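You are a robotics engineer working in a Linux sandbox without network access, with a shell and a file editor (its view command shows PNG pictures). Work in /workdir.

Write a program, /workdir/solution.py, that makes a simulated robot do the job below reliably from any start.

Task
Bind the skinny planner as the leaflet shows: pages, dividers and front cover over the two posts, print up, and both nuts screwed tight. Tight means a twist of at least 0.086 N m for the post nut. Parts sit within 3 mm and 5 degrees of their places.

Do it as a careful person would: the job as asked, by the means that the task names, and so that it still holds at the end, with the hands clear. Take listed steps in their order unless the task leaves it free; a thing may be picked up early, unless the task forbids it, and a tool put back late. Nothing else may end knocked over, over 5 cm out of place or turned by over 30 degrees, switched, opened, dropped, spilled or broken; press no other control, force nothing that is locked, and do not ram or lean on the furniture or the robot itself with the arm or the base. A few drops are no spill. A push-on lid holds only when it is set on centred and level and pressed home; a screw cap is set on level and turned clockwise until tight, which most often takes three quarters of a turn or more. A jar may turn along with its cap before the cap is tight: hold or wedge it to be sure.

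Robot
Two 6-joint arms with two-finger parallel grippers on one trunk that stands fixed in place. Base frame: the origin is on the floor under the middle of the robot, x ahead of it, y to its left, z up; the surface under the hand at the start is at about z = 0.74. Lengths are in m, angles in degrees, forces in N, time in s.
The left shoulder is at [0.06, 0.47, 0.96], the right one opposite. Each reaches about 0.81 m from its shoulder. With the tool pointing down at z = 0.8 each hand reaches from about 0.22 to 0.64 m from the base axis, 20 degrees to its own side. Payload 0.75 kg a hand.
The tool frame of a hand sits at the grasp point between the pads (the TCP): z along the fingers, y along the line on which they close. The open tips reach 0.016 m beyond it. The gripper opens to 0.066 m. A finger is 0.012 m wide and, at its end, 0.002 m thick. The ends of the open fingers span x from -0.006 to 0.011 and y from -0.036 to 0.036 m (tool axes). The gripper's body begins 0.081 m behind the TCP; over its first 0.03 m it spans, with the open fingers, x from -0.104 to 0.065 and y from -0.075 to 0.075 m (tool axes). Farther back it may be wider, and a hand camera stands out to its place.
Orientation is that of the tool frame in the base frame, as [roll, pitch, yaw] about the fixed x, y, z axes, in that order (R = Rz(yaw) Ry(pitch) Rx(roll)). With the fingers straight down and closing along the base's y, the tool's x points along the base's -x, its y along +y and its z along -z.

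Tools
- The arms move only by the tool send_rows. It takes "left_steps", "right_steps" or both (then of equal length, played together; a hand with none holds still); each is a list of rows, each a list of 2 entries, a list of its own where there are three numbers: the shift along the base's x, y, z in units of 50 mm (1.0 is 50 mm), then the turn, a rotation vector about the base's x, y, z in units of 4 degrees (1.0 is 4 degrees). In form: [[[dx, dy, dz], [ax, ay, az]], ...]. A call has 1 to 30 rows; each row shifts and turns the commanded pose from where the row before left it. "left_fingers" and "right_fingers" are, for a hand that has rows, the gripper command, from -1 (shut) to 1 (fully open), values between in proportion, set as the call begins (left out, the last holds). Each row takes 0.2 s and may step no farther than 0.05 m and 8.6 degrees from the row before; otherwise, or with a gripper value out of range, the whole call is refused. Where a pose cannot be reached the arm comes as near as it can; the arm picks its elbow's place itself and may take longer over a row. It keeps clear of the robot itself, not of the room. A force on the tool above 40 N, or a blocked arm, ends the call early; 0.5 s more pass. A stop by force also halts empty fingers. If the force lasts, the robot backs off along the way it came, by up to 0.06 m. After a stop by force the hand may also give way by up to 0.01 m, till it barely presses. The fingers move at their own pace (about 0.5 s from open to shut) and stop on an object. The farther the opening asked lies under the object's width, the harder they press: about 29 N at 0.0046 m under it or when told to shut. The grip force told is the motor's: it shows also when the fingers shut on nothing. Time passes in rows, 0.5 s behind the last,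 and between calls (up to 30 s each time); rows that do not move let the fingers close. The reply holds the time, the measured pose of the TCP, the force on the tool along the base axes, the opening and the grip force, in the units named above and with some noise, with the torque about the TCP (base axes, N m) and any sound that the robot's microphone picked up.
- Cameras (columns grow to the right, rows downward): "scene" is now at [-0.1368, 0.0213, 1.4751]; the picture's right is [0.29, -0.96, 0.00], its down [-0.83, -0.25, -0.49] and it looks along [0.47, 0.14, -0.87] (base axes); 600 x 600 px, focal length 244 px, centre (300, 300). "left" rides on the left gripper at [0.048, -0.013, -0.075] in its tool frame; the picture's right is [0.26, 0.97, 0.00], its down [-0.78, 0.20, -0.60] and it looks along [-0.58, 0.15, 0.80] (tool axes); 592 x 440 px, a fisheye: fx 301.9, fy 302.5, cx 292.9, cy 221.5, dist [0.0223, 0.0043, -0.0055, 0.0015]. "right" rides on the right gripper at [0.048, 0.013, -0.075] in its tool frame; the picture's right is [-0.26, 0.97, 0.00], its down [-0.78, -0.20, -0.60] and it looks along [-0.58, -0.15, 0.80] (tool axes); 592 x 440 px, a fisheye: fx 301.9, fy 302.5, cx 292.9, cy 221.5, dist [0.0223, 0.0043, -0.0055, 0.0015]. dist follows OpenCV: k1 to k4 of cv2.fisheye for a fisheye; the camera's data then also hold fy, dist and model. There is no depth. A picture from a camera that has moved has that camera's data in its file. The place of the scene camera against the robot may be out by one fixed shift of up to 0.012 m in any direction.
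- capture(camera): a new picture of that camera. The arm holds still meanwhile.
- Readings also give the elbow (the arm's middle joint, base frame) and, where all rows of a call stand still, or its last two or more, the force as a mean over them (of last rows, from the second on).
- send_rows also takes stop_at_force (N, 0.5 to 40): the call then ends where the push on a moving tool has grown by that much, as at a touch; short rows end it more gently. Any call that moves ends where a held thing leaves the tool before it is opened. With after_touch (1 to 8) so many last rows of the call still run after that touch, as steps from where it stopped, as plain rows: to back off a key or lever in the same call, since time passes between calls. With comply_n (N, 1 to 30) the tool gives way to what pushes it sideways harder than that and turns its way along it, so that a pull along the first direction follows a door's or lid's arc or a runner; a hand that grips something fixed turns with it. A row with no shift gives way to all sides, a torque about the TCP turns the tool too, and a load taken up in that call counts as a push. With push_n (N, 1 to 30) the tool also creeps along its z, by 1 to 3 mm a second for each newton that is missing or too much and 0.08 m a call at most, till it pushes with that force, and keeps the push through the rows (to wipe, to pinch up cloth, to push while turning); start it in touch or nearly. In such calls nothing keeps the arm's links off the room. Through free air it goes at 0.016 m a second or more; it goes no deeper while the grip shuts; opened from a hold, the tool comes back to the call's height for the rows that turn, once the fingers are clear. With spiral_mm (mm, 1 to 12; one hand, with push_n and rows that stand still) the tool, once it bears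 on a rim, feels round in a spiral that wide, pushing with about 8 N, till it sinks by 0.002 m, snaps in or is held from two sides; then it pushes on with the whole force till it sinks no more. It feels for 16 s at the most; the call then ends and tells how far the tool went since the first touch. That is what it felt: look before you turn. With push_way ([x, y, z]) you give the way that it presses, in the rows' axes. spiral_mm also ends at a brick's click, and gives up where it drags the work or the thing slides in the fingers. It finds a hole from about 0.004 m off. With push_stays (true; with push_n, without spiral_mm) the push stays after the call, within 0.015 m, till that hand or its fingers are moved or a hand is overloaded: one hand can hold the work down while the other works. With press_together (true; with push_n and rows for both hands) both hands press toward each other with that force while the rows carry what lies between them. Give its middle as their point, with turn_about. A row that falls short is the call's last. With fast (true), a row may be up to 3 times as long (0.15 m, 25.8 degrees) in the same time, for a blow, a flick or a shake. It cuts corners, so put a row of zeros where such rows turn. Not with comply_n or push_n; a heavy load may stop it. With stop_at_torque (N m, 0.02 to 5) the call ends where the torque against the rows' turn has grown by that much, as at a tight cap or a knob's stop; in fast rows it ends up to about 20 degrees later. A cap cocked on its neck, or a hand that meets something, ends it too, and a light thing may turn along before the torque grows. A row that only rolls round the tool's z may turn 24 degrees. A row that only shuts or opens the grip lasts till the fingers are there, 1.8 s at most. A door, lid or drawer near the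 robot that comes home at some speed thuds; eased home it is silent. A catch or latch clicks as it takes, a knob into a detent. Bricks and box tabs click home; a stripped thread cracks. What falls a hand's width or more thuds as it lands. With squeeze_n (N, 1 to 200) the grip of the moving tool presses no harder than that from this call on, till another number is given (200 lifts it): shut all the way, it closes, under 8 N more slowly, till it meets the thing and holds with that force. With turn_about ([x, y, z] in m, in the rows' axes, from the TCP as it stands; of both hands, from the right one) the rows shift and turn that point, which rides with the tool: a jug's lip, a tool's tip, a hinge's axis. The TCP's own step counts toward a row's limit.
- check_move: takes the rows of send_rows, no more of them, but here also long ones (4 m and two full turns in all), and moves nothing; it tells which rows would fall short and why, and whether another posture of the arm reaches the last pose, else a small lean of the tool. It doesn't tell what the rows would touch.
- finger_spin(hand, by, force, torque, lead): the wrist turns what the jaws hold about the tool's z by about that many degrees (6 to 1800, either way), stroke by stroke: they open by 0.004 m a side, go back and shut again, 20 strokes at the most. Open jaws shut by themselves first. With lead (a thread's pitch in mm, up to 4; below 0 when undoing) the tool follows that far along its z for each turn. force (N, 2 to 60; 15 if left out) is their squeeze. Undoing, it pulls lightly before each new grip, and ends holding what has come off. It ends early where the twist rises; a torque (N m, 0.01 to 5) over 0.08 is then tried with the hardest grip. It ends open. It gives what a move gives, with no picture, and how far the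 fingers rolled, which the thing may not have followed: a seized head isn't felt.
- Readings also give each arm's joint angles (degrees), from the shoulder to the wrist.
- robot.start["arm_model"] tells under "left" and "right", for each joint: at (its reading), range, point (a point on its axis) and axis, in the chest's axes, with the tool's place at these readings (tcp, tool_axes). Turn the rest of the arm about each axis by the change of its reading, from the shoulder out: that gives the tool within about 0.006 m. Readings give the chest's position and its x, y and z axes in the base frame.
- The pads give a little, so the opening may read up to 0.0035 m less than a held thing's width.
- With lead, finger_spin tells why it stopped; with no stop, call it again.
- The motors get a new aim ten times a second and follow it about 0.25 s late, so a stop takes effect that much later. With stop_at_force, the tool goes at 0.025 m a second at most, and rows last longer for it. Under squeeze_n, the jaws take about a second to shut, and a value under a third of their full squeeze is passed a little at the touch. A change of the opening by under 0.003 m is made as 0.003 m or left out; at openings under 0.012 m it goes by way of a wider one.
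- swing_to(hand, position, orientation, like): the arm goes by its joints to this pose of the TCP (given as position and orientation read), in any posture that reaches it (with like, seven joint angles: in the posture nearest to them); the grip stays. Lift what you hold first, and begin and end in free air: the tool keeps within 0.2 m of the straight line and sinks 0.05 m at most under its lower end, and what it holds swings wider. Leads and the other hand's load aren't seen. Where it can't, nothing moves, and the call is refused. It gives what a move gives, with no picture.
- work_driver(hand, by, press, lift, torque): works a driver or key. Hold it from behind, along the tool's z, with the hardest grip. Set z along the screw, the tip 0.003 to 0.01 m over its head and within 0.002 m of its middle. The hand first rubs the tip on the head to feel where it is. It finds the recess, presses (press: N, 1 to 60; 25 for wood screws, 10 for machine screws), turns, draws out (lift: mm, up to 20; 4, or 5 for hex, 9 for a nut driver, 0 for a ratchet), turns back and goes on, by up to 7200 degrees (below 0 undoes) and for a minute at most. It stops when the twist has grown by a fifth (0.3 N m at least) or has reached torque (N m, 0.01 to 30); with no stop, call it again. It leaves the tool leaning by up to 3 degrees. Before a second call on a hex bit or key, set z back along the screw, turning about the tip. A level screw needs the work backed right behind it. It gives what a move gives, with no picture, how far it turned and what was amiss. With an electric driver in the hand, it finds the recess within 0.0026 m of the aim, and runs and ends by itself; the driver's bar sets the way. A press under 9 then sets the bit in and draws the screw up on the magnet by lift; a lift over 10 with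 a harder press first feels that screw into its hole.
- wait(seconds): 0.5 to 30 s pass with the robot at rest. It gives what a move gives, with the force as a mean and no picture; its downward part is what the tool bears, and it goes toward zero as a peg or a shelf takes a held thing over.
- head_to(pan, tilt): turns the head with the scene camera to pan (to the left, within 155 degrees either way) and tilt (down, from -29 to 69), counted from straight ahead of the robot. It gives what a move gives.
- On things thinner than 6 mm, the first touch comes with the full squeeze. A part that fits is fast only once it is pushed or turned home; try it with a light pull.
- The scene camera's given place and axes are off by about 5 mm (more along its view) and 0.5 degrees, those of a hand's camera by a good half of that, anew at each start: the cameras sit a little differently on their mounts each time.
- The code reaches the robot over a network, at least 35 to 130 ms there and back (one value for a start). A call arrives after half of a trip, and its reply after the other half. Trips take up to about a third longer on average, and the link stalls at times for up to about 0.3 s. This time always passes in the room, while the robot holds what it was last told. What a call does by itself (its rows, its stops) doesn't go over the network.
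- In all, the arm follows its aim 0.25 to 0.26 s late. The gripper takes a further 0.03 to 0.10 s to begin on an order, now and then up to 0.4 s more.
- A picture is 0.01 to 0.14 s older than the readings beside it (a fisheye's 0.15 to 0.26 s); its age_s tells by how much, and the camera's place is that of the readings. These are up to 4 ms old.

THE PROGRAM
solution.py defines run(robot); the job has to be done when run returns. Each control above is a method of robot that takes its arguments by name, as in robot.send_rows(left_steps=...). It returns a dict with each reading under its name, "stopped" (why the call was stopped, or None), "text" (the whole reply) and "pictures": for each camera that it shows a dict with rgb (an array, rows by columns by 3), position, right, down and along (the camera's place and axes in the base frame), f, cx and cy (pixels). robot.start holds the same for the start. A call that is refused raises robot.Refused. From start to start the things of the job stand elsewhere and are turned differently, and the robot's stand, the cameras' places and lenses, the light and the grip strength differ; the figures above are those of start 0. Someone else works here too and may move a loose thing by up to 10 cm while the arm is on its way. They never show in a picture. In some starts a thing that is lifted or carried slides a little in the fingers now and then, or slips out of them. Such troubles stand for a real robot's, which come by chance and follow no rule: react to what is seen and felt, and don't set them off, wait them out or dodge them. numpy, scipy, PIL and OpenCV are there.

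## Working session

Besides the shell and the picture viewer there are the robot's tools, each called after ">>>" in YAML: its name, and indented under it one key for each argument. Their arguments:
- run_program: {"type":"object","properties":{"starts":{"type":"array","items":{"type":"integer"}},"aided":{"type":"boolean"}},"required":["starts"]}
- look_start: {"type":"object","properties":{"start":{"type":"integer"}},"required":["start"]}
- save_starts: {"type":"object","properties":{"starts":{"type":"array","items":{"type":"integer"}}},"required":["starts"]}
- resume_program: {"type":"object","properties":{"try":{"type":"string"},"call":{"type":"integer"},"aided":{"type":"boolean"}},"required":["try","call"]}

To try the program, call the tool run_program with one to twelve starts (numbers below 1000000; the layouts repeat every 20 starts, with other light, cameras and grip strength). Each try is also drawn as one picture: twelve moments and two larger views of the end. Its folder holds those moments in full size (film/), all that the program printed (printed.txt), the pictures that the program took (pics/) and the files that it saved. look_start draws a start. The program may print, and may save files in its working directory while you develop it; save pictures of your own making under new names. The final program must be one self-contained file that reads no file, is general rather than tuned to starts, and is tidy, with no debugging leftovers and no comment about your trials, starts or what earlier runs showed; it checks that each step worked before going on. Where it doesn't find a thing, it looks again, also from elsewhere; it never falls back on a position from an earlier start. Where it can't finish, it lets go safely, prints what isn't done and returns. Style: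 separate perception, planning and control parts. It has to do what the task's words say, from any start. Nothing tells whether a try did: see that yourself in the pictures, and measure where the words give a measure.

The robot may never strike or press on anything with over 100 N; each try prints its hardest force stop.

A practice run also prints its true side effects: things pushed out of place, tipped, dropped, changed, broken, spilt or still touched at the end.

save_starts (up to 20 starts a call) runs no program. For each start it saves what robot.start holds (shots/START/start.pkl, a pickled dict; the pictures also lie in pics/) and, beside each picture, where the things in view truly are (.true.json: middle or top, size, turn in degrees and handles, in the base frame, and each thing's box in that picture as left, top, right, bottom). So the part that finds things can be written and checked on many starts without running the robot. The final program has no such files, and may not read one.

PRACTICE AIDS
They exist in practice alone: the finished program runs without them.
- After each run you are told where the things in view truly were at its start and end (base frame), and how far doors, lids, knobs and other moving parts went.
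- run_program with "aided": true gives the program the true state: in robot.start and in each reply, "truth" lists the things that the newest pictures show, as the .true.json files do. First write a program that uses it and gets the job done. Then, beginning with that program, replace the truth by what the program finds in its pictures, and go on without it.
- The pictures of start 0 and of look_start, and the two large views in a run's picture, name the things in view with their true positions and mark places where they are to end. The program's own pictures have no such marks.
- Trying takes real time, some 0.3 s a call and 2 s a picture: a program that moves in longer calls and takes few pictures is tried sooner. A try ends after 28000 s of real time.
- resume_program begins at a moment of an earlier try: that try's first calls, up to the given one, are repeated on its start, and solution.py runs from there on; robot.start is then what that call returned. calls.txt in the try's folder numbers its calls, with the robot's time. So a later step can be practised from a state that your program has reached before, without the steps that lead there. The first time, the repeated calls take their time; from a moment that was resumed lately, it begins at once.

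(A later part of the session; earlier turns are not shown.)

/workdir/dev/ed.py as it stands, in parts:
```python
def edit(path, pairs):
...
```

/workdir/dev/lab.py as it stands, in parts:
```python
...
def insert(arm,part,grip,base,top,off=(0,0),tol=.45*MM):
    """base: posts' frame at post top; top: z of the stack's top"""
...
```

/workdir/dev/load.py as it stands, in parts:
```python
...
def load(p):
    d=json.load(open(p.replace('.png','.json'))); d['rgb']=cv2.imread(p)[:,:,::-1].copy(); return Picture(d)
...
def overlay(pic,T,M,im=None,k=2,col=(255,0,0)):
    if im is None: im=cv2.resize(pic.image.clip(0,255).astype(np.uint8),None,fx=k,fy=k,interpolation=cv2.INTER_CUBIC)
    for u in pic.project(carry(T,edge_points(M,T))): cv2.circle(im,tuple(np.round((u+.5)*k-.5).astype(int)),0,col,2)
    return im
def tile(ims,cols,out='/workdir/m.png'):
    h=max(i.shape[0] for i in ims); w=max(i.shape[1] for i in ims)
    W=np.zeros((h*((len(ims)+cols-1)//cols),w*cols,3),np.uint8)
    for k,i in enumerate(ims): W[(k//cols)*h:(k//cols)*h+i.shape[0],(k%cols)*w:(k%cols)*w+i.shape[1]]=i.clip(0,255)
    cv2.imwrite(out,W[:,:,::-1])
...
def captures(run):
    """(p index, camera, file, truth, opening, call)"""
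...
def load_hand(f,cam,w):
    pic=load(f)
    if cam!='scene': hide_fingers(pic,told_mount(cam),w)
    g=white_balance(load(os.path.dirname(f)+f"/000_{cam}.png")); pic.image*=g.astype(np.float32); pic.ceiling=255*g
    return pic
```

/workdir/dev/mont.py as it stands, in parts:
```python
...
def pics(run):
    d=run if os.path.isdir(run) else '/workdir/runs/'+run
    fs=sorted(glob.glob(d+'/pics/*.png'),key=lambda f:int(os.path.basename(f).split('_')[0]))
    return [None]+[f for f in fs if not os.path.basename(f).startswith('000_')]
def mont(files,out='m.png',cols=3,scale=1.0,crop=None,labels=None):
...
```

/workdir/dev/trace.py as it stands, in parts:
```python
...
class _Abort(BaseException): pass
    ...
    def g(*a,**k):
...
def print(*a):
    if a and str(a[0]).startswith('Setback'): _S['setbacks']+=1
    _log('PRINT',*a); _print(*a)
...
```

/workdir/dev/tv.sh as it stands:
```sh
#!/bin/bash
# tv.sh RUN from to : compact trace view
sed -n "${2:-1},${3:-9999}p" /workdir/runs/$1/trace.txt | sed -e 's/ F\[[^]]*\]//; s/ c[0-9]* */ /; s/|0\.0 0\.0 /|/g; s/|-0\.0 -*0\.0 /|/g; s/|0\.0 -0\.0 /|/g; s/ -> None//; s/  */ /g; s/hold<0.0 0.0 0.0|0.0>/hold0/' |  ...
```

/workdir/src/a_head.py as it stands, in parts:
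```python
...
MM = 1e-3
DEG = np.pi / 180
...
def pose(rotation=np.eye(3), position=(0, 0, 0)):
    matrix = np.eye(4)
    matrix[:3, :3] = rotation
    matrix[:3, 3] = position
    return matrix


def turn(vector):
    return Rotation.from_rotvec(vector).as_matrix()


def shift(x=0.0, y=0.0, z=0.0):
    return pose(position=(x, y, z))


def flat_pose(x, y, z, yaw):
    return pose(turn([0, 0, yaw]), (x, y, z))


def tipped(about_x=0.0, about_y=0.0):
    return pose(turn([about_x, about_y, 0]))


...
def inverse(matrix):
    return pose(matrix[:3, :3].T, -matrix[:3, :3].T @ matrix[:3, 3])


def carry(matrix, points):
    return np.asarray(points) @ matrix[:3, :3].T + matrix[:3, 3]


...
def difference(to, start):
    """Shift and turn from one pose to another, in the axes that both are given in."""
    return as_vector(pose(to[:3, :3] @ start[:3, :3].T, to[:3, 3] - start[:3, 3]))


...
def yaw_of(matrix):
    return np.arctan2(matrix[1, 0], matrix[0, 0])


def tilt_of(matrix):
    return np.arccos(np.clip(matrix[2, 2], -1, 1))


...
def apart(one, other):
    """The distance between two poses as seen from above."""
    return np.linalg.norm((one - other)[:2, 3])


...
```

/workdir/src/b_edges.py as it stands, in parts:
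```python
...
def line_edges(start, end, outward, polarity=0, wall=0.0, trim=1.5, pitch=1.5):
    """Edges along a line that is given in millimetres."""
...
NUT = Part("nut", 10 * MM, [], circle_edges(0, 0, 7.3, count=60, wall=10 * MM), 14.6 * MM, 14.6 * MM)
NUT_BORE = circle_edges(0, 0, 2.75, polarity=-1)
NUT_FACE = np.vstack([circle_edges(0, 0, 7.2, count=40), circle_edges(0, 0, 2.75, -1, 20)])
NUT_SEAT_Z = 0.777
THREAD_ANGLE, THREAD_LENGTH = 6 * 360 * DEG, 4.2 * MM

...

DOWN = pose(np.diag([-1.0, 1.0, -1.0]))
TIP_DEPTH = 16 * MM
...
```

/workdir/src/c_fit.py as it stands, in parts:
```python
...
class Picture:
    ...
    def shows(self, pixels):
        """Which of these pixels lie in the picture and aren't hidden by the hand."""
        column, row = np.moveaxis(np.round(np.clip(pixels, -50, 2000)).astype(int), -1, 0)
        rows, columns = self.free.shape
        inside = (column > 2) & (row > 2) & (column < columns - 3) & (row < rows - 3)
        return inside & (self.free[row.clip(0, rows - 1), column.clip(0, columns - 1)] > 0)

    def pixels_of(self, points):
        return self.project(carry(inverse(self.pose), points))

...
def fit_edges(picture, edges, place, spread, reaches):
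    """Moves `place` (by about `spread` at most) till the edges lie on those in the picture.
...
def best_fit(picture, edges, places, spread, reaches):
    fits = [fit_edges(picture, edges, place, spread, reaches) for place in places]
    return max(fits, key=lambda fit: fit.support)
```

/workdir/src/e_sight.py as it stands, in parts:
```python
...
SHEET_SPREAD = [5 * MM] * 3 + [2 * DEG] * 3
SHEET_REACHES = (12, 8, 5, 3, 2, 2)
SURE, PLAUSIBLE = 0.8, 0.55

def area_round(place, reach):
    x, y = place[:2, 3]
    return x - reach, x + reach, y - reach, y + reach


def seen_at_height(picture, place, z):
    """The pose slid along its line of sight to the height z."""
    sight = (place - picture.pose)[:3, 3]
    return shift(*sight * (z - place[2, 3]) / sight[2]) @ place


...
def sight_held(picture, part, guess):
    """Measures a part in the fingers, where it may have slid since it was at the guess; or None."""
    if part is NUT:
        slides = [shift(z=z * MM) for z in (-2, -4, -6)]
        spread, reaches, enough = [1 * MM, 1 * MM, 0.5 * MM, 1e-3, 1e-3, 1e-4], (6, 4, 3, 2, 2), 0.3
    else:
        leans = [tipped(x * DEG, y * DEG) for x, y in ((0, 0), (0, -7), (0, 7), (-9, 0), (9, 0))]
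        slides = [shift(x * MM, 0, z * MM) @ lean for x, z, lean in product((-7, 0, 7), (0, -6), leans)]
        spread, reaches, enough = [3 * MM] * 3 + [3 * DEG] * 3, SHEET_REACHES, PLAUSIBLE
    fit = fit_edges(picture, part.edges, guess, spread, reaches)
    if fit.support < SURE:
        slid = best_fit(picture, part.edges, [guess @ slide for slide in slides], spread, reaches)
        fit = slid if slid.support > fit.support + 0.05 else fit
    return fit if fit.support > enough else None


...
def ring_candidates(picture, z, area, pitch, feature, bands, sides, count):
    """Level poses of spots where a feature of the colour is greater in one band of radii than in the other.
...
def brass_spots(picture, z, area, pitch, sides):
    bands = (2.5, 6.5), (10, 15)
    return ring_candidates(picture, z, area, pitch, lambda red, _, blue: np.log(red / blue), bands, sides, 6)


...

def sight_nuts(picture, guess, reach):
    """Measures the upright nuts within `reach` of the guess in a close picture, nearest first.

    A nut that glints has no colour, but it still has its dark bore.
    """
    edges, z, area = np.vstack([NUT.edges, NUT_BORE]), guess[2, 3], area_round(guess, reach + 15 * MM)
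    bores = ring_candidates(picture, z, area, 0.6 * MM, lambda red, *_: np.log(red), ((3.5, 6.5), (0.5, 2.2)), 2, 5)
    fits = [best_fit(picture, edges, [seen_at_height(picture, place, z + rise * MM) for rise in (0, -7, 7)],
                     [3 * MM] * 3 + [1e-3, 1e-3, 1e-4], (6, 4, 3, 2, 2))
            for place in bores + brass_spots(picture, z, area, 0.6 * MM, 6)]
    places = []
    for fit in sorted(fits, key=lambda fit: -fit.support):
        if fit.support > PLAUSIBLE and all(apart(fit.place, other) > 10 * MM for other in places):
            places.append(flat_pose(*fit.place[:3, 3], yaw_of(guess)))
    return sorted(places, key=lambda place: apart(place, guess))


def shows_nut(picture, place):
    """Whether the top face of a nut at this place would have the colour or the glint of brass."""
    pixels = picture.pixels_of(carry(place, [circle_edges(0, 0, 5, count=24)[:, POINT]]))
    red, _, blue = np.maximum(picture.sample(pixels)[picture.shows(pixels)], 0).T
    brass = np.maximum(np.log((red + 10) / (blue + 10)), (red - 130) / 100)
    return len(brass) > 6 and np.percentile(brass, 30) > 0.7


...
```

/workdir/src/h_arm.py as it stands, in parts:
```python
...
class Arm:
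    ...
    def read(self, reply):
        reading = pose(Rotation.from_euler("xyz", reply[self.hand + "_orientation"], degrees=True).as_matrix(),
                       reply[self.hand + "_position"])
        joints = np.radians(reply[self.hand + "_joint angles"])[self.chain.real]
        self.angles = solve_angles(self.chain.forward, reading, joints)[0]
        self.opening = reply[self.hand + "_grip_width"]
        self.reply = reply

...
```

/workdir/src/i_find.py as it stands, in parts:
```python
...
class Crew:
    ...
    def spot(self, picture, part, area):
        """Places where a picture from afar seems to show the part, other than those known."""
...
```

```bash
cd /workdir && cat dev/mont.py dev/load.py | head -70; dev/tv.sh 018_start217 1 9999 200 | grep -n "t90" | head -5;  dev/tv.sh 018_start205 1 9999 200 | grep -B6 -A12 "t90" | head -40
```

```text
"""mont.py RUN cols scale p p p  (p = capture count column of trace.txt)"""
import sys,glob,os
from PIL import Image, ImageDraw
def pics(run):
    d=run if os.path.isdir(run) else '/workdir/runs/'+run
    fs=sorted(glob.glob(d+'/pics/*.png'),key=lambda f:int(os.path.basename(f).split('_')[0]))
    return [None]+[f for f in fs if not os.path.basename(f).startswith('000_')]
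def mont(files,out='m.png',cols=3,scale=1.0,crop=None,labels=None):
    ims=[Image.open(f).convert('RGB') for f in files]
    if crop: ims=[i.crop(crop) for i in ims]
    w,h=max(i.width for i in ims),max(i.height for i in ims); w=int(w*scale);h=int(h*scale)
    W=Image.new('RGB',(cols*w,((len(ims)+cols-1)//cols)*h))
    for k,(i,f) in enumerate(zip(ims,labels or files)):
        i=i.resize((int(i.width*scale),int(i.height*scale)),Image.LANCZOS); ImageDraw.Draw(i).text((3,3),f.split('/')[-1],fill=(255,255,0))
        W.paste(i,((k%cols)*w,(k//cols)*h))
    W.save(out)
if __name__=='__main__':
    if os.path.exists('/workdir/m.png'): os.remove('/workdir/m.png')
    P=pics(sys.argv[1]); cols=int(sys.argv[2]); sc=float(sys.argv[3])
    mont([P[int(n)] for n in sys.argv[4:]],'/workdir/m.png',cols,sc,labels=['p'+n for n in sys.argv[4:]])
import json,glob,pickle,sys,os
for _f in sorted(glob.glob('/workdir/src/*.py')): exec(compile(open(_f).read(),_f,'exec'))
from scipy.optimize import least_squares
np.set_printoptions(precision=2,suppress=True,linewidth=200)
def load(p):
    d=json.load(open(p.replace('.png','.json'))); d['rgb']=cv2.imread(p)[:,:,::-1].copy(); return Picture(d)
def toolT(r,h): return pose(Rotation.from_euler('xyz',r[h+'_orientation'],degrees=True).as_matrix(),r[h+'_position'])
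def show(T): return '%s %s'%(np.round(T[:3,3]*1e3,1),np.round(Rotation.from_matrix(T[:3,:3]).as_euler('xyz',degrees=True),2))
def overlay(pic,T,M,im=None,k=2,col=(255,0,0)):
    if im is None: im=cv2.resize(pic.image.clip(0,255).astype(np.uint8),None,fx=k,fy=k,interpolation=cv2.INTER_CUBIC)
    for u in pic.project(carry(T,edge_points(M,T))): cv2.circle(im,tuple(np.round((u+.5)*k-.5).astype(int)),0,col,2)
    return im
def tile(ims,cols,out='/workdir/m.png'):
    h=max(i.shape[0] for i in ims); w=max(i.shape[1] for i in ims)
    W=np.zeros((h*((len(ims)+cols-1)//cols),w*cols,3),np.uint8)
    for k,i in enumerate(ims): W[(k//cols)*h:(k//cols)*h+i.shape[0],(k%cols)*w:(k%cols)*w+i.shape[1]]=i.clip(0,255)
    cv2.imwrite(out,W[:,:,::-1])
def rect(pic,T,xr,yr,res,z=0):
    X,Y=np.meshgrid(np.arange(xr[0],xr[1],res),np.arange(yr[1],yr[0],-res))
    return pic.sample(pic.project(carry(T,np.stack([X,Y,np.full_like(X,z)],-1)))).clip(0,255).astype(np.uint8)
def readlog(run):
    out=[]
    with open(f'/workdir/runs/{run}/log.pkl','rb') as f:
        while True:
            try: out.append(pickle.load(f))
            except EOFError: return out
NAMES={'back cover':'back cover','note pages':'note page block','teal divider':'teal tab divider','week pages':'week page block','orange divider':'orange tab divider','month pages':'month page block','front cover':'striped front cover'}
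def truth(s,cam='scene'): return json.load(open(f'/workdir/shots/{s}/pics/000_{cam}.true.json'))['things']
def start(s): return pickle.load(open(f'/workdir/shots/{s}/start.pkl','rb'))
def true_place(T,part):
    t=[t for t in T if t['name']==NAMES[part.name]]
    return flat_pose(*t[0]['centre'][:2],t[0]['foot_top_z'][0]+part.thickness,(t[0]['yaw']+90)*DEG) if t else None
def all_truth(s):
    T=[]
    for c in ('scene','left','right'):
        for t in truth(s,c):
            if not any(u['name']==t['name'] and np.hypot(*np.subtract(u['centre'],t['centre'])[:2])<.02 for u in T): T.append(t)
    return T
def told_mount(cam):
    s=1 if cam=='left' else -1
    return pose(nearest_rotation(np.array([[.26*s,.97,0],[-.78,.2*s,-.6],[-.58,.15*s,.8]]).T),[.048,-.013*s,-.075])
def captures(run):
    """(p index, camera, file, truth, opening, call)"""
    sys.path.insert(0,'/workdir/dev'); import mont
    L=readlog(run); P=mont.pics(run); p=0; w={'left':.066,'right':.066}; out=[]
    for i,(n,k,r) in enumerate(L):
        if isinstance(r,dict):
            for h in w: w[h]=r.get(h+'_grip_width',w[h])
        if n=='capture':
            p+=1; out.append((p,k['camera'],P[p],r.get('truth',[]),w.get(k['camera']),i))
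352: 896.2 p157 TRUE postnut(332,53,772|226,t0) postnut(323,-127,753|150,t90)
353: 896.2 p158 TRUE postnut(332,53,772|226,t0) postnut(323,-127,753|150,t90)
373: 932.3 p161 TRUE postnut(361,58,772|176,t0) postnut(323,-130,754|150,t90)
380: 938.8 p162 TRUE postnut(361,58,772|176,t0) postnut(323,-130,754|150,t90)
381: 938.8 p163 TRUE postnut(361,58,772|176,t0) postnut(323,-130,754|150,t90)
 733.4 p118 = sight_nuts <342.5 496.7 756.0|0.0> 0.11 -> [<341.2 493.8 754.8|0.0>] 
 752.5 p118 ! pick Setback the fingers didn't close on the nut
 752.5 p118 ! fit_nut Setback the fingers didn't close on the nut
 752.5 p118 PRINT Setback: the fingers didn't close on the nut.
 757.2 p118 > fit_nut 0
 757.2 p118 > overview <339.8 493.2 756.0|0.1>
 760.1 p119 TRUE postnut(336,489,753|91,t90)
 760.1 p119 = overview -> . 
 760.1 p119 = spot_nuts 0.756 [0.1398, 0.5398, 0.2932, 0.6932] -> [<340.2 496.0 756.0|0.0>] 
 763.0 p120 = sight_nuts <340.2 496.0 756.0|0.0> 0.11 -> [] 
 763.0 p120 = choose_leg nut <323.2 -60.8 756.0|0.0> <350.8 142.3 785.0|84.7> -> leg 2.3 left hold0 <323.2 -60.8 756.0|-60.0>-><350.8 142.3 785.0|84.7> last 
 768.6 p122 = sight_nuts <323.2 -60.8 756.0|-60.0> 0.11 -> [<337.9 -53.1 751.6|-60.0>] 
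 768.6 p122 = choose_leg nut <336.8 -52.2 756.0|-60.0> <350.8 142.3 785.0|84.7> -> leg 1.8 left hold0 <336.8 -52.2 756.0|-60.0>-><350.8 142.3 785.0|84.7> last 
 771.7 p124 = sight_nuts <336.8 -52.2 756.0|-60.0> 0.11 -> [] 
 771.7 p124 > overview <323.2 -60.8 756.0|0.0>
 780.2 p125 = overview -> . 
 780.2 p125 = spot_nuts 0.756 [0.1232, 0.5232, -0.2608, 0.1392] -> [<320.0 -58.0 756.0|0.0>] 
 783.1 p127 = sight_nuts <320.0 -58.0 756.0|0.0> 0.11 -> [<322.1 -60.5 752.5|0.0>] 
 787.4 p127 = choose_leg nut <321.4 -60.2 756.0|0.0> <350.8 142.3 785.0|84.7> -> leg 1.8 left hold0 <321.4 -60.2 756.0|-60.0>-><350.8 142.3 785.0|84.7> last 
```

```bash
cd /workdir && sed -n 70,90p dev/load.py; python - <<'EOF'
import sys; sys.path.insert(0,'dev')
exec(open('dev/load.py').read())
import mont
P=mont.pics('018_start217'); Q=mont.pics('018_start205')
ims=[]
for f,(u,v) in [(P[172],(296,114)),(P[178],(297,124)),(P[189],(291,99)),(P[196],(299,102))]:
    im=cv2.imread(f)[:,:,::-1]; ims.append(cv2.resize(im[v-28:v+28,u-28:u+28],None,fx=6,fy=6,interpolation=cv2.INTER_CUBIC))
ims.append(cv2.imread(Q[120])[:336,130:466,::-1]); ims.append(cv2.imread(Q[118])[:336,130:466,::-1])
S=cv2.imread('start0/pics/000_left.png')[:,:,::-1]
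tile(ims,3)
EOF
```

```text
(no output)
```

View /workdir/m.png

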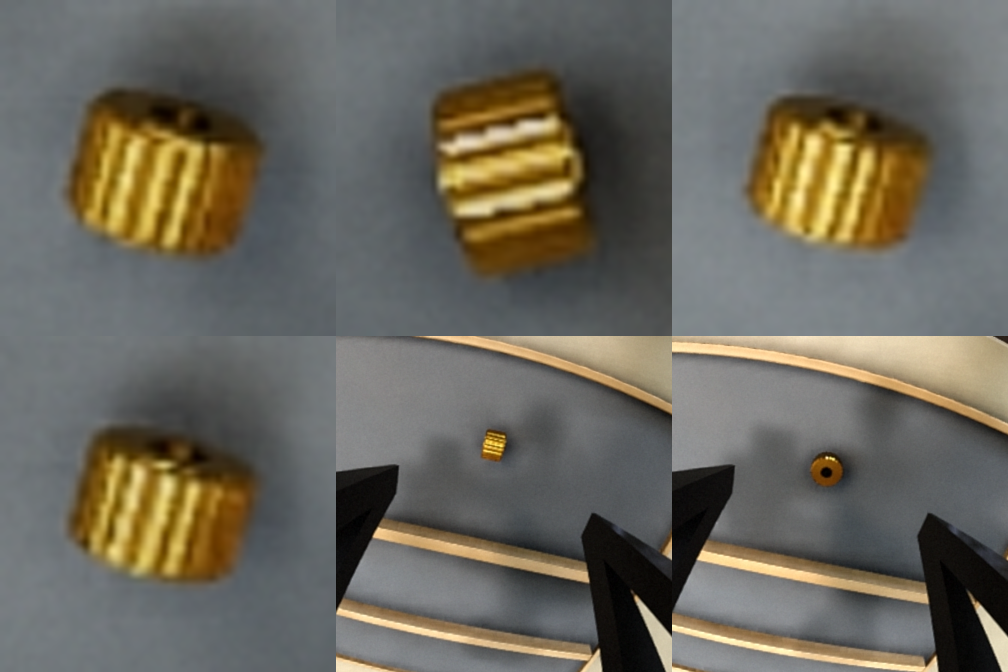

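```bash
cd /workdir && for r in $(ls runs | grep "^02[123]"); do n=$(grep -c "! pick Setback" runs/$r/trace.txt); [ $n -gt 0 ] && echo $r $(grep "! pick Setback" runs/$r/trace.txt | sed 's/.*Setback the //' | sort | uniq -c); done; for r in 023_start411 023_start413; do dev/tv.sh $r 1 9999 230 | grep -B5 -A12 "! pick Setback" | grep -v "PRINT\|! bind\|spot_\|overview"; done; cat dev/calls.py
```

```text
021_start301 1 fingers didn't close on the month pages 1 fingers didn't get down round the front cover 1 fingers didn't get down round the note pages
021_start304 1 fingers didn't get down round the front cover
021_start316 1 fingers didn't get down round the teal divider
021_start318 7 fingers didn't close on the nut 1 left arm fell short (stopped in row 5 (left hand): the force on the tool passed its limit at 54 N (the readings are from after the stop); the commanded pose is now the measured one)
021_start6 1 fingers didn't get down round the front cover
022_start200 2 fingers didn't close on the week pages 1 left arm fell short (stopped in row 3 (left hand): the held thing left the tool; the commanded pose is now the measured one)
022_start301 1 fingers didn't get down round the nut
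022_start9 1 fingers didn't get down round the front cover
023_start401 5 fingers didn't get down round the teal divider 1 left arm can't reach [0.5 0.2 0.8]
023_start411 1 fingers didn't get down round the front cover
023_start413 1 fingers didn't get down round the front cover
 445.1 p76 > put_down <256.2 -32.9 755.9|0.0 6.7 175.0>
 453.3 p76 = lower_and_let_go <256.2 -32.9 755.9|0.0 6.7 175.0> 0.001 toolT<256.7 -30.0 822.9|-0.1 6.6 175.1> w65.9 
 461.8 p76 = choose_leg front cover <256.2 -32.9 755.9|0.0 6.7 175.0> <305.3 190.0 778.0|-173.6> [<336.4 -127.8 761.0|-5.0>] -> leg 0.2 left hold<0.0 0.0 0.0|180.0> <256.2 -32.9 755.9|0.0 6.7 175.0>-><305.3 190.0 778.0|-173.6> las
 466.3 p77 TRUE strifron(263,-31,754|175,t7)
 466.3 p77 = sight_sheet front cover <256.2 -32.9 755.9|0.0 6.7 175.0> -> fit 0.82 <259.8 -32.1 756.4|0.1 6.9 174.9> 
 472.5 p77 ! pick Setback the fingers didn't get down round the front cover
 476.7 p77 > bind_sheet front cover
 489.9 p80 = sight_sheet front cover <256.7 -28.5 761.0|174.5> -> fit 0.85 <257.3 -29.7 756.2|-0.6 6.7 174.7> 
 493.9 p80 = choose_leg front cover <257.3 -29.7 756.2|-0.6 6.7 174.7> <305.3 190.0 778.0|-173.6> [] -> leg 0.9 left hold0 <257.3 -29.7 756.2|-0.6 6.7 174.7>-><305.3 190.0 778.0|-173.6> last 
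 502.9 p82 = sight_sheet front cover <257.3 -29.7 756.2|-0.6 6.7 174.7> -> fit 0.77 <259.7 -32.4 756.4|-0.0 6.9 174.9> (8s cpu)
 520.0 p82 = pick front cover leg 0.9 left hold0 <259.7 -32.4 756.4|-0.0 6.9 174.9>-><305.3 190.0 778.0|-173.6> last toolT<259.9 -33.5 820.0|-0.0 6.7 175.6> w55.4 gripT<-1.1 0.0 8.7|0.0> 
 520.0 p82 > thread_sheet 
 369.7 p83 > put_down <317.4 -44.6 755.9|0.0 -6.7 2.4>
 377.9 p83 = lower_and_let_go <317.4 -44.6 755.9|0.0 -6.7 2.4> 0.001 toolT<319.0 -36.9 822.3|0.7 -7.0 1.6> w65.9 
 381.9 p83 = choose_leg front cover <317.4 -44.6 755.9|0.0 -6.7 2.4> <407.7 136.1 778.0|-44.1> [<407.4 -116.4 761.1|2.4>] -> leg 0.1 left hold0 <317.4 -44.6 755.9|0.0 -6.7 2.4>-><407.7 136.1 778.0|-44.1> last 
 386.4 p84 TRUE strifron(309,-33,755|3,t7)
 386.4 p84 = sight_sheet front cover <317.4 -44.6 755.9|0.0 -6.7 2.4> -> fit 0.96 <310.7 -37.5 755.4|-0.1 -7.0 2.1> 
 393.5 p84 ! pick Setback the fingers didn't get down round the front cover
 397.6 p84 > bind_sheet front cover
 410.4 p88 = sight_sheet front cover <319.3 -40.7 761.0|1.8> -> fit 0.89 <319.6 -41.1 756.6|0.6 -7.0 1.9> 
 414.5 p88 = choose_leg front cover <319.6 -41.1 756.6|0.6 -7.0 1.9> <407.7 136.1 778.0|-44.1> [] -> leg 0.1 left hold0 <319.6 -41.1 756.6|0.6 -7.0 1.9>-><407.7 136.1 778.0|-44.1> last 
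 419.0 p90 = sight_sheet front cover <319.6 -41.1 756.6|0.6 -7.0 1.9> -> fit 0.96 <310.8 -37.2 755.1|-0.1 -7.1 2.1> 
 428.9 p90 = pick front cover leg 0.1 left hold0 <310.8 -37.2 755.1|-0.1 -7.1 2.1>-><407.7 136.1 778.0|-44.1> last toolT<312.1 -37.8 821.6|-0.3 -7.2 1.8> w55.1 gripT<2.8 0.0 11.7|0.0> 
 428.9 p90 > thread_sheet 
"""calls.py RUN from to : readings of calls"""
exec(open('/workdir/dev/load.py').read())
L=readlog(sys.argv[1])
for i in range(int(sys.argv[2]),int(sys.argv[3])+1):
    n,k,r=L[i]
    if n!='send_rows' or isinstance(r,str): print(i,n,r if isinstance(r,str) else ''); continue
    h='left' if 'left_steps' in k else 'right'; st=np.array(k[h+'_steps'])
    print(i,'t%.1f'%r['time'],h[0],len(st),'cmd',np.round(st[:,0].sum(0)*50,1),'%.1f'%(st[:,1,2].sum()*4),'pos',np.round(np.array(r[h+'_position'])*1e3,1),r[h+'_orientation'],'F',r[h+'_wrist_force'],'w%.1f'%(r[h+'_grip_width']*1e3),r['stopped'] or '')
```

```bash
cd /workdir && for r in 023_start411 023_start413 022_start9 021_start6 021_start304; do c=$(grep "! pick Setback" runs/$r/trace.txt | grep "front cover" | head -1 | awk '{print substr($2,2)}'); echo $r $c; grep -B2 "! pick Setback.*front" runs/$r/trace.txt | grep "sight_sheet" | cut -c20-200; python dev/calls.py $r $((c-3)) $((c+1)); done
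```

```text
023_start411 281
 = sight_sheet front cover <256.2 -32.9 755.9|0.0 6.7 175.0> -> fit 0.82 <259.8 -32.1 756.4|0.1 6.9 174.9>  
278 t467.7 l 3 cmd [0. 0. 0.] 0.0 pos [246.2 -30.7 805.7] [-179.8, 6.5, 172.8] F [-3.6, 11.6, 1.6] w65.9 
279 t469.1 l 4 cmd [ 15.6  -4.3 -13.6] 0.5 pos [258.4 -36.9 791.8] [-178.0, 7.6, 173.5] F [-3.3, 11.3, 2.3] w65.9 
280 t470.7 l 5 cmd [ -2.6   1.9 -14.1] -0.9 pos [257.6 -35.3 779.3] [-178.5, 7.4, 172.9] F [-3.6, 7.1, 2.8] w65.9 
281 t472.5 l 6 cmd [  3.8  -0.4 -13. ] 1.1 pos [259.9 -35.2 770.1] [-178.4, 7.5, 173.1] F [-4.9, 11.8, 9.1] w65.9 
282 t473.7 l 3 cmd [0. 0. 0.] 0.0 pos [260.  -35.5 770.1] [-178.4, 7.5, 173.1] F [-5.9, 11.6, 9.5] w65.9 
023_start413 267
 = sight_sheet front cover <317.4 -44.6 755.9|0.0 -6.7 2.4> -> fit 0.96 <310.7 -37.5 755.4|-0.1 -7.0 2.1>  
264 t389.1 l 3 cmd [0. 0. 0.] 0.0 pos [323.2 -30.4 805. ] [176.1, 7.0, -178.9] F [-5.9, 13.0, 0.9] w65.9 
265 t390.4 l 4 cmd [-14.4   1.9  -7. ] -1.0 pos [309.3 -27.1 786. ] [177.1, 7.8, -179.6] F [7.9, -16.2, -4.6] w65.9 
266 t391.8 l 4 cmd [  2.3   6.1 -27.2] 0.3 pos [310.5 -26.4 774.5] [177.3, 7.7, -179.6] F [0.1, -1.6, 3.0] w65.9 
267 t393.5 l 6 cmd [ 5.3 -5.1 -8.2] 0.1 pos [314.  -30.9 765.4] [178.4, 8.2, -179.6] F [0.1, 1.0, 3.3] w65.9 
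268 t394.7 l 3 cmd [0. 0. 0.] 0.0 pos [314.  -30.7 765.1] [178.4, 8.2, -179.6] F [0.5, 0.4, 2.6] w65.9 
022_start9 251
 = sight_sheet front cover <411.6 -21.9 761.0|0.0 0.0 -0.8> -> fit 0.96 <405.1 -15.7 760.6|-0.3 0.1 0.4>  
248 t406.8 l 3 cmd [0. 0. 0.] 0.0 pos [402.7 -31.3 820.6] [-178.6, 13.1, 176.8] F [-8.9, 14.9, 1.5] w66.0 
249 t408.1 l 4 cmd [ -3.6   5.6 -11.6] 1.6 pos [400.  -23.4 796.2] [-177.9, 14.1, 178.8] F [12.2, -19.3, -4.0] w66.0 
250 t409.5 l 4 cmd [ -0.9  -1.8 -22.6] 0.2 pos [399.6 -25.5 787.6] [-177.7, 14.2, 179.0] F [-7.6, 13.9, 3.1] w66.0 
251 t411.5 l 7 cmd [  1.6   2.3 -15.7] 0.3 pos [399.9 -27.8 776.3] [-177.1, 14.2, 179.0] F [0.6, -1.8, 3.7] w66.0 
252 t412.6 l 3 cmd [0. 0. 0.] 0.0 pos [399.8 -27.6 776. ] [-177.2, 14.2, 179.0] F [-0.4, -0.1, 3.2] w66.0 
021_start6 246
 = sight_sheet front cover <355.9 -10.6 760.7|0.0 0.0 1.7> -> fit 0.91 <355.8 -10.2 760.4|0.1 0.1 1.7>  
243 capture 
244 t364.4 l 3 cmd [0. 0. 0.] 0.0 pos [353.3 -14.9 819.5] [-177.9, -1.3, -178.1] F [-6.4, 9.4, 1.5] w65.9 
245 t366.0 l 5 cmd [-11.   -4.4 -40.6] 1.0 pos [346.2 -16.1 779.9] [-178.5, -2.3, -177.2] F [-7.4, 12.3, 2.7] w65.9 
246 t367.5 l 5 cmd [13.4 -1.2 -5. ] -0.8 pos [353.8 -22.2 774.7] [-177.5, -1.3, -177.9] F [-10.2, 14.4, 3.0] w65.9 
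247 t368.7 l 3 cmd [0. 0. 0.] 0.0 pos [354.1 -22.4 774.7] [-177.4, -1.3, -177.9] F [-4.2, 5.2, 3.1] w65.9 
021_start304 281
 = sight_sheet front cover <284.0 -61.7 755.9|0.0 -6.7 5.9> -> fit 0.91 <289.9 -56.9 756.0|-0.1 -7.1 6.5>  
278 capture 
279 t432.2 l 3 cmd [0. 0. 0.] 0.0 pos [285.1 -53.  800.5] [179.5, 7.0, -168.4] F [-4.6, 14.9, 1.7] w66.0 
280 t433.7 l 4 cmd [  6.1   1.1 -29.8] 1.0 pos [288.5 -55.4 771.7] [179.9, 7.8, -167.6] F [-4.3, 12.5, 1.8] w66.0 
281 t435.3 l 5 cmd [ 2.5  0.  -9.6] -0.2 pos [291.8 -59.2 766.3] [-178.4, 7.1, -167.2] F [0.1, -1.7, 3.2] w66.0 
282 t436.5 l 3 cmd [0. 0. 0.] 0.0 pos [291.8 -58.9 766. ] [-178.5, 7.1, -167.2] F [0.7, -1.8, 2.8] w66.0 
```

```bash
cd /workdir && cat dev/t_nut.py; sed -n 1,200p src/f_model.py; cat dev/ed.py dev/x12.py | head -80; tail -12 dev/load.py
```

```text
"""t_nut.py RUN... : loose-nut detection in close pictures, for weights of the brightness term"""
exec(open('/workdir/dev/load.py').read())
cv2.setNumThreads(1)
import inspect,re
src=open('/workdir/src/e_sight.py').read()
V={'old':'np.log(image[..., 0] / image[..., 2])','.5':'np.log(image[..., 0] ** 1.5 / image[..., 2])','.3':'np.log(image[..., 0] ** 1.3 / image[..., 2])'}
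V={'new':0}
res={k:[0,0,0,0,0,0] for k in V}; miss=[]
for run in sys.argv[1:]:
    seen=0
    C=captures(run)
    for (p,cam,f,T,w,i),nx in zip(C,C[1:]):
        if cam=='scene' or w<.06 or nx[5]==i+1: continue
        pic=None
        N=[t for t in T if t['name']=='post nut' and t['centre'][2]<.755]
        if not N: continue
        d=json.load(open(f.replace('.png','.json'))); eye=np.array(d['position'])
        for t in N:
            far=int(eye[2]>1)
            if np.hypot(*(eye-t['centre'])[:2])>(.15 if far else .11): continue
            if seen>14: break
            pic=pic or load_hand(f,cam,w); g=flat_pose(*t['centre'][:2],t['foot_top_z'][1],0)
            if not pic.shows(pic.pixels_of(carry(g,[[[0,0,0],[.015,0,0],[-.015,0,0],[0,.015,0],[0,-.015,0]]]))).all(): continue
            seen+=1
            for k,v in V.items():
                pass
                P=spot_nuts(pic,g[2,3],area_round(g,.2))[:2] if far else sight_nuts(pic,g,.11)
                ok=any(apart(q,g)<.045 for q in P); o=3*far
                res[k][o]+=1; res[k][o+1]+=ok; res[k][o+2]+=len(P)-ok
                if not far and len(P)>ok: miss.append('FP:%s:p%d'%(run,p))
                if not ok: miss.append('%s:%s:p%d%s'%(k,run[2:].replace('_start','/'),p,'F'*far))
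print(res); print(' '.join(miss))
# ======================================================================================
# Planning: the arm's geometry
# ======================================================================================

class Chain:
    """An arm's six joints as the robot reads them, in the base frame."""

    def __init__(self, model, chest):
        self.real = real = [k for k, (low, high) in enumerate(model["range"]) if high > low]
        self.rest = np.radians(model["at"])[real]
        self.limits = np.radians(model["range"])[real]
        self.axes = unit(np.array(model["axis"])[real]) @ chest[:3, :3].T
        self.points = carry(chest, np.array(model["point"])[real])
        self.tool = chest @ pose(nearest_rotation(np.array(model["tool_axes"]).T), model["tcp"])
        shoulder, elbow, wrist = self.points[[1, 2, 4]]
        self.shoulder = shift(*shoulder)
        self.span = np.linalg.norm(elbow - shoulder) + np.linalg.norm(wrist - elbow)
        self.wrist = carry(inverse(self.tool), wrist)

    def forward(self, angles):
        """The tool's pose, and how it shifts and turns with each joint."""
        link, axes, points = np.eye(4), [], []
        for axis, point, rotation in zip(self.axes, self.points, turn(self.axes * (angles - self.rest)[:, None])):
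            axes.append(link[:3, :3] @ axis)
            points.append(carry(link, point))
            link = link @ pose(rotation, point - rotation @ point)
        tool = link @ self.tool
        return tool, np.hstack([np.cross(axes, tool[:3, 3] - points), axes]).T


def solve_angles(forward, goal, near):
    """Joint angles close to `near` that bring the tool to the goal, and whether they do."""
    angles = np.array(near, float)
    for _ in range(30):
        tool, slope = forward(angles)
        miss = difference(goal, tool)
        if np.abs(miss).max() < 1e-6:
            break
        step = np.linalg.solve(slope.T @ slope + 1e-6 * np.eye(6), slope.T @ miss)
        angles += step * min(1, 0.3 / np.abs(step).max())
    return angles, np.abs(miss).max() < 1e-4


@dataclass
class Landmark:
    """A level thing that stood still while it was seen, once or more, as (angles, fit)."""
    place: np.ndarray
    height: float
    sightings: list = field(default_factory=list)


class ArmModel:
    """Where a hand and its camera truly are, learnt from the landmarks that the camera sees.

    The unknowns are each joint's offset, how far it sags under its lever, and the camera's mount.
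    """
    SPREAD = np.r_[np.array([0.3, 1.5, 1.5, 3, 3, 5]) * DEG, [1.5 * DEG] * 6, [1 * MM] * 3, [0.25 * DEG] * 3]
    POSTURE = np.array([32, 92, 0, 55]) * DEG
    SIGHTING_SPREAD = np.array([0.2 * MM, 0.2 * MM, 0.3 * MM, 0.3 * DEG, 0.2 * DEG, 0.1 * DEG])
    HEIGHT_SPREAD = 0.5 * MM

    def __init__(self, chain, mount):
        self.chain = chain
        self.mount = mount
        self.errors = np.zeros(len(self.SPREAD))
        self.landmarks = []

    def levers(self, angles):
        return self.chain.forward(angles)[1][2]

    def forward(self, angles):
        return self.chain.forward(angles + self.errors[:6] + self.errors[6:12] * self.levers(angles))

    def tool(self, angles):
        return self.forward(angles)[0]

    def camera_in_tool(self):
        return self.mount @ nudge(self.errors[12:])

    def camera(self, angles):
        return self.tool(angles) @ self.camera_in_tool()

    def reach(self, goal):
        """The elbow-up joint angles for a true pose of the tool, or None."""
        chain = self.chain
        if np.linalg.norm(carry(goal, chain.wrist) - chain.shoulder[:3, 3]) > chain.span:
            return None
        bearings = [np.arctan2(*(place - chain.shoulder)[1::-1, 3]) for place in (goal, chain.tool)]
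        seed = np.r_[chain.rest[0] + chain.axes[0, 2] * wrapped(bearings[0] - bearings[1]), self.POSTURE, 0]
        tool, slope = self.forward(seed)
        seed[5] = slope[5, 5] * wrapped(yaw_of(goal) - yaw_of(tool))
        angles, reached = solve_angles(self.forward, goal, seed)
        angles = wrapped(angles)
        return angles if reached and self.leeway(angles) > 0 else None

    def leeway(self, angles):
        """How far the tightest joint is from its stop, a straight elbow or a straight wrist."""
        low, high = self.chain.limits.T
        return min((angles - low).min(), (high - angles).min(), (angles[2] - 16 * DEG) / 2, angles[4] - 4 * DEG)

    def learn(self, landmark, angles, fit):
        """Adds a sighting, then adjusts the arm's errors and the landmarks' places together."""
        if not landmark.sightings:
            self.landmarks.append(landmark)
        landmark.sightings.append((angles, fit))
        for _ in range(3):
            self.adjust()

    def forget(self, landmark):
        self.landmarks = [other for other in self.landmarks if other is not landmark]
        self.errors[:] = 0
        for _ in range(5):
            self.adjust()

    def worst_miss(self, landmark):
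        misses = [self.sighting_miss(landmark.place, *sighting)[0] for sighting in landmark.sightings]
        return np.linalg.norm(np.array(misses)[:, :3], axis=1).max()

    def adjust(self):
        count = len(self.errors)
        size = count + 4 * len(self.landmarks)
        normal, pull = np.zeros((size, size)), np.zeros(size)
        normal[:count, :count] = np.diag(self.SPREAD ** -2.0)
        pull[:count] = -self.errors / self.SPREAD ** 2
        for first, landmark in zip(range(count, size, 4), self.landmarks):
            normal[first + 2, first + 2] += self.HEIGHT_SPREAD ** -2
            pull[first + 2] += (landmark.height - landmark.place[2, 3]) / self.HEIGHT_SPREAD ** 2
            unknowns = np.r_[:count, first:first + 4]
            for angles, fit in landmark.sightings:
                miss, slope = self.sighting_miss(landmark.place, angles, fit)
                weight = np.linalg.inv(np.linalg.inv(fit.information + np.eye(6))
                                       + np.diag(self.SIGHTING_SPREAD ** 2))
                weight /= 1 + (miss @ weight @ miss) / 30 * (len(self.landmarks) > 1)
                normal[np.ix_(unknowns, unknowns)] += slope.T @ weight @ slope
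                pull[unknowns] -= slope.T @ weight @ miss
        step = np.linalg.solve(normal, pull)
        self.errors += step[:count]
        for change, landmark in zip(step[count:].reshape(-1, 4), self.landmarks):
            landmark.place = flat_pose(*(np.r_[landmark.place[:3, 3], yaw_of(landmark.place)] + change))

    def sighting_miss(self, place, angles, fit):
        """How far a landmark lies from where it was seen, and how that changes with each unknown."""
        tool, joints = self.forward(angles)
        camera = tool @ self.camera_in_tool()
        back = place[:3, :3].T

        def felt_at_landmark(motions, centre):
            shifts = motions[:3] + np.cross(motions[3:].T, place[:3, 3] - centre).T
            return np.vstack([back @ shifts, back @ motions[3:]])

        joints = felt_at_landmark(joints, tool[:3, 3])
        mount = felt_at_landmark(np.kron(np.eye(2), camera[:3, :3]), camera[:3, 3])
        own = felt_at_landmark(np.eye(6)[:, [0, 1, 2, 5]], place[:3, 3])
        slope = np.hstack([-joints, -joints * self.levers(angles), -mount, own])
        return as_vector(inverse(camera @ fit.in_camera) @ place), slope


def straight_path(model, start, end, pace):
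    """Joint angles that take the tool along a straight line, by at most `pace` or 7 degrees a step."""
    ends = [model.tool(angles)[:3, 3] for angles in (start, end)]
    count = int(max(np.linalg.norm(ends[1] - ends[0]) / pace, np.abs(end - start).max() / (7 * DEG))) + 1
    while True:
        path = []
        for share in np.arange(1, count + 1) / count:
            between = start + share * (end - start)
            goal = pose(model.tool(between)[:3, :3], ends[0] + share * (ends[1] - ends[0]))
            angles, reached = solve_angles(model.forward, goal, between)
            path.append(angles if reached and model.leeway(angles) > 0 else between)
        tools = [model.tool(angles) for angles in [start, *path]]
        if count > 90 or all(np.linalg.norm(difference(b, a)[3:]) < 6.5 * DEG for a, b in zip(tools, tools[1:])):
            return path
        count += 1 + count // 5
def edit(path, pairs):
    s=open(path).read()
    for a,b in pairs:
        if isinstance(a,tuple):
            i=s.index(a[0]); j=len(s) if a[1] is None else s.index(a[1],i); s=s[:i]+b+s[j:]
        else:
            assert s.count(a)==1,(path,a,s.count(a)); s=s.replace(a,b)
    open(path,'w').write(s)
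# B-mode experiment without a wedge
_CAP_T=2000; _CAP_S=9
_X={}
_rd=Binder.run_down
def _run_down(b,post):
    if post==0 and 'free' not in _X:
        _X['free']=1; _log('MODE free')
        b.face_nut(post,RUN_DOWN); b.turn_nut(post,replace(RUN_DOWN,angle=22*DEG,step=11*DEG,press=0))
    if post not in _X: _rd(b,post)
Binder.run_down=_run_down
def _tighten(b,post):
    left=b.bench.thread_left
    V=int(abs(b.robot.start['left_position'][0])*1e4)%2
    X=_X.setdefault(post,{'press':10 if (V+post)%2 else 15,'n':0,'todo':[.09,.12,.15,.3]+([.3]*3+[.12]+[.3]*3+[.12]+[.3]*3+[.12,.15] if post else [])})
    _log('MODE B')
    def go(t):
        yaw=yaw_of(b.bench.planner)
        b.face_nut(post,TIGHTEN)
        if wrapped(yaw-yaw_of(b.bench.planner))>8*DEG and X['n']: X['press']=min(X['press']+4,27)
        X['n']+=1
        return b.turn_nut(post,replace(TIGHTEN,torque=t,press=X['press']))
    while left[post]>-20*DEG and X['n']<7: go(.09)
    while X['todo']: go(X['todo'].pop(0))
    b.face_nut(post,TIGHTEN)
Binder.tighten=_tighten
    L=readlog(run); P=mont.pics(run); p=0; w={'left':.066,'right':.066}; out=[]
    for i,(n,k,r) in enumerate(L):
        if isinstance(r,dict):
            for h in w: w[h]=r.get(h+'_grip_width',w[h])
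        if n=='capture':
            p+=1; out.append((p,k['camera'],P[p],r.get('truth',[]),w.get(k['camera']),i))
    return out
def load_hand(f,cam,w):
    pic=load(f)
    if cam!='scene': hide_fingers(pic,told_mount(cam),w)
    g=white_balance(load(os.path.dirname(f)+f"/000_{cam}.png")); pic.image*=g.astype(np.float32); pic.ceiling=255*g
    return pic
```

```bash
cd /workdir && cp -r src old/src_023 && python - <<'EOF'
exec(open('dev/ed.py').read())
edit('src/b_edges.py',[
("NUT_SEAT_Z = 0.777\n", '''NUT_FLIPS = [shift(z=-NUT.thickness / 2) @ pose(turn(np.pi * axis)) @ shift(z=NUT.thickness / 2)
             for axis in np.eye(4, 3)]
NUT_SEAT_Z = 0.777
'''),
("DOWN = pose(np.diag", '''def nut_side_edges(eye):
    """The outline of a nut as seen from `eye`, which is off to its side."""
    radius, height, bearing = NUT.width / 2 / MM, NUT.thickness / MM, np.arctan2(eye[1], eye[0])
    edges = [line_edges(out * radius, out * radius - [0, 0, height], out, trim=1, pitch=0.7)
             for out in (turn([0, 0, bearing + side * np.pi / 2])[:, 0] for side in (1, -1))]
    for z, way in ((0, 1), (-height, -1)):
        face_shows = (eye[2] - z * MM) * way > 0
        for angle in bearing + np.pi * face_shows + np.linspace(-60, 60, 15) * DEG:
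            out, along, _ = turn([0, 0, angle]).T
            edges.append([*(out * radius + [0, 0, z]) * MM, *along, 0, 0, way, 0, 0])
    return np.vstack(edges)


def is_on_side(place):
    return tilt_of(place) > 70 * DEG


DOWN = pose(np.diag'''),
])
edit('src/e_sight.py',[
(("def sight_nuts(", "def shows_nut("), '''def fit_upright_nut(picture, spot):
    starts = [seen_at_height(picture, spot, spot[2, 3] + rise * MM) for rise in (0, -7, 7)]
    spread = [3 * MM] * 3 + [1e-3, 1e-3, 1e-4]
    return best_fit(picture, np.vstack([NUT.edges, NUT_BORE]), starts, spread, NUT_REACHES)


def fit_nut_on_side(picture, spot):
    def fitted(place):
        edges = nut_side_edges(carry(inverse(place), picture.pose[:3, 3]))
        return fit_edges(picture, edges, place, [3 * MM] * 3 + [8 * DEG, 1e-3, 1e-4], NUT_REACHES)

    middle = seen_at_height(picture, spot, spot[2, 3] - 3 * MM)
    lying = [flat_pose(0, 0, 0, yaw * DEG) @ tipped(0, np.pi / 2) for yaw in range(0, 180, 20)]
    fits = [fitted(middle @ way @ shift(z=NUT.thickness / 2)) for way in lying]
    return fitted(max(fits, key=lambda fit: fit.support).place)


def sight_nuts(picture, guess, reach):
    """Measures the nuts within `reach` of the guess in a close picture, nearest first and turned like it.

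    A nut that glints has no colour, but it still has its dark bore.
    """
    z, area = guess[2, 3], area_round(guess, reach + 15 * MM)
    bores = ring_candidates(picture, z, area, 0.6 * MM, lambda red, *_: np.log(red), ((3.5, 6.5), (0.5, 2.2)), 2, 5)
    spots = brass_spots(picture, z, area, 0.6 * MM, 6)
    fits = [fit_upright_nut(picture, spot) for spot in bores + spots]
    fits += [fit for fit in (fit_nut_on_side(picture, spot) for spot in spots) if fit.support > SURE]
    places = []
    for fit in sorted(fits, key=lambda fit: -fit.support):
        if fit.support > PLAUSIBLE and all(apart(fit.place, other) > 12 * MM for other in places):
            alike = [fit.place @ flip for flip in NUT_FLIPS] if is_on_side(fit.place) else [
                flat_pose(*fit.place[:3, 3], yaw_of(guess))]
            places.append(min(alike, key=lambda place: np.linalg.norm(difference(place, guess)[3:])))
    return sorted(places, key=lambda place: apart(place, guess))


'''),
("SHEET_REACHES = (12, 8, 5, 3, 2, 2)\n","SHEET_REACHES, NUT_REACHES = (12, 8, 5, 3, 2, 2), (6, 4, 3, 2, 2)\n"),
("1e-4], (6, 4, 3, 2, 2), 0.3","1e-4], NUT_REACHES, 0.3"),
])
EOF
cat > dev/t_side.py <<'EOF'
"""t_side.py RUN... : supports of the upright and the lying fit at true nuts"""
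exec(open('/workdir/dev/load.py').read())
cv2.setNumThreads(1)
for run in sys.argv[1:]:
    C=captures(run); out=[]; seen=0
    for (p,cam,f,T,w,i),nx in zip(C,C[1:]):
        if cam=='scene' or w<.06 or nx[5]==i+1: continue
        pic=None
        d=json.load(open(f.replace('.png','.json'))); eye=np.array(d['position'])
        for t in [t for t in T if t['name']=='post nut' and t['centre'][2]<.757]:
            if eye[2]>1 or np.hypot(*(eye-t['centre'])[:2])>.11: continue
            if t['tilt']<45 and seen>7: continue
            pic=pic or load_hand(f,cam,w); g=flat_pose(*t['centre'][:2],.756 if t['centre'][2]>.749 else .75,0)
            if not pic.shows(pic.pixels_of(carry(g,[[[0,0,0],[.015,0,0],[-.015,0,0],[0,.015,0],[0,-.015,0]]]))).all(): continue
            seen+=t['tilt']<45
            S=brass_spots(pic,g[2,3],area_round(g,.125),.6*MM,6); near=[s for s in S if apart(s,g)<.035]
            if not near: out.append('p%d:nospot'%p); continue
            u=fit_upright_nut(pic,near[0]); l=fit_nut_on_side(pic,near[0]); other=max([fit_nut_on_side(pic,s).support for s in S if apart(s,g)>.035] or [0])
            ax=np.degrees(np.arctan2(l.place[1,2],l.place[0,2]))%180
            out.append('p%d:%s%.2f/%.2f(o%.2f)'%(p,'SIDE' if t['tilt']>45 else '',u.support,l.support,other)+(' ax%.0f z%.0f'%(ax,l.place[2,3]*1e3) if t['tilt']>45 else ''))
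    print(run,' '.join(out))
EOF
python dev/t_side.py 018_start205 018_start217 023_start200 023_start411 023_start413 023_start404
```

```text
018_start205 p105:0.28/0.57(o0.52) p118:0.86/0.57(o0.00) p120:SIDE0.26/0.91(o0.37) ax90 z749 p122:0.66/0.46(o0.57) p124:0.25/0.46(o0.50) p127:0.82/0.52(o0.39) p129:0.32/0.50(o0.50) p134:0.88/0.48(o0.47) p135:0.66/0.57(o0.48) p179:SIDE0.28/0.89(o0.00) ax90 z750 p186:SIDE0.41/0.63(o0.44) ax13 z754 p215:SIDE0.33/0.83(o0.00) ax95 z750 p224:SIDE0.32/0.65(o0.00) ax16 z754
018_start217 p131:0.87/0.57(o0.54) p156:0.99/0.52(o0.44) p172:SIDE0.45/0.63(o0.51) ax60 z750 p176:SIDE0.55/0.61(o0.49) ax145 z754 p178:SIDE0.33/0.67(o0.52) ax150 z756 p189:SIDE0.43/0.76(o0.44) ax147 z754 p196:SIDE0.47/0.76(o0.35) ax148 z754
023_start200 p50:0.38/0.70(o0.52) p85:0.76/0.54(o0.56) p144:0.78/0.54(o0.42)
023_start411 p52:0.93/0.76(o0.48) p77:0.84/0.85(o0.41) p80:1.00/0.61(o0.52) p87:0.74/0.48(o0.31) p138:1.00/0.54(o0.49) p142:0.92/0.56(o0.56)
023_start413 p25:0.85/0.76(o0.50) p88:0.89/0.50(o0.67) p98:0.92/0.56(o0.41) p157:0.93/0.61(o0.50) p161:0.83/0.37(o0.48) p163:0.88/0.52(o0.56)
023_start404 p45:nospot p75:nospot p79:0.88/0.41(o0.48) p145:0.80/0.50(o0.52) p148:0.99/0.48(o0.54)
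```

```bash
cd /workdir && cat > dev/t_side2.py <<'EOF'
exec(open('/workdir/dev/load.py').read())
cv2.setNumThreads(1)
ims=[]
for run,ps in (('018_start205',(120,179,186,215,224)),('018_start217',(172,176,178,189,196)),('023_start411',(52,77)),('023_start413',(25,)),('023_start200',(50,))):
    for (p,cam,f,T,w,i) in captures(run):
        if p not in ps: continue
        eye=np.array(json.load(open(f.replace('.png','.json')))['position'])
        t=min([t for t in T if t['name']=='post nut' and t['centre'][2]<.757],key=lambda t:np.hypot(*(eye-t['centre'])[:2]))
        pic=load_hand(f,cam,w); g=flat_pose(*t['centre'][:2],.756,0)
        S=brass_spots(pic,g[2,3],area_round(g,.125),.6*MM,6); s=min(S,key=lambda s:apart(s,g))
        l=fit_nut_on_side(pic,s); E=nut_side_edges(carry(inverse(l.place),pic.pose[:3,3]))
        im=overlay(pic,l.in_camera,E,k=5); u,v=(pic.pixels_of(s[:3,3])*5).astype(int)
        cv2.circle(im,(u,v),3,(0,255,255),-1)
        im=np.pad(im,((130,130),(130,130),(0,0)))[v:v+260,u:u+260].copy(); cv2.putText(im,'%d %.2f'%(p,l.support),(3,15),0,.5,(255,255,255)); ims.append(im)
tile(ims,5)
EOF
python dev/t_side2.py
```

```text
(no output)
```

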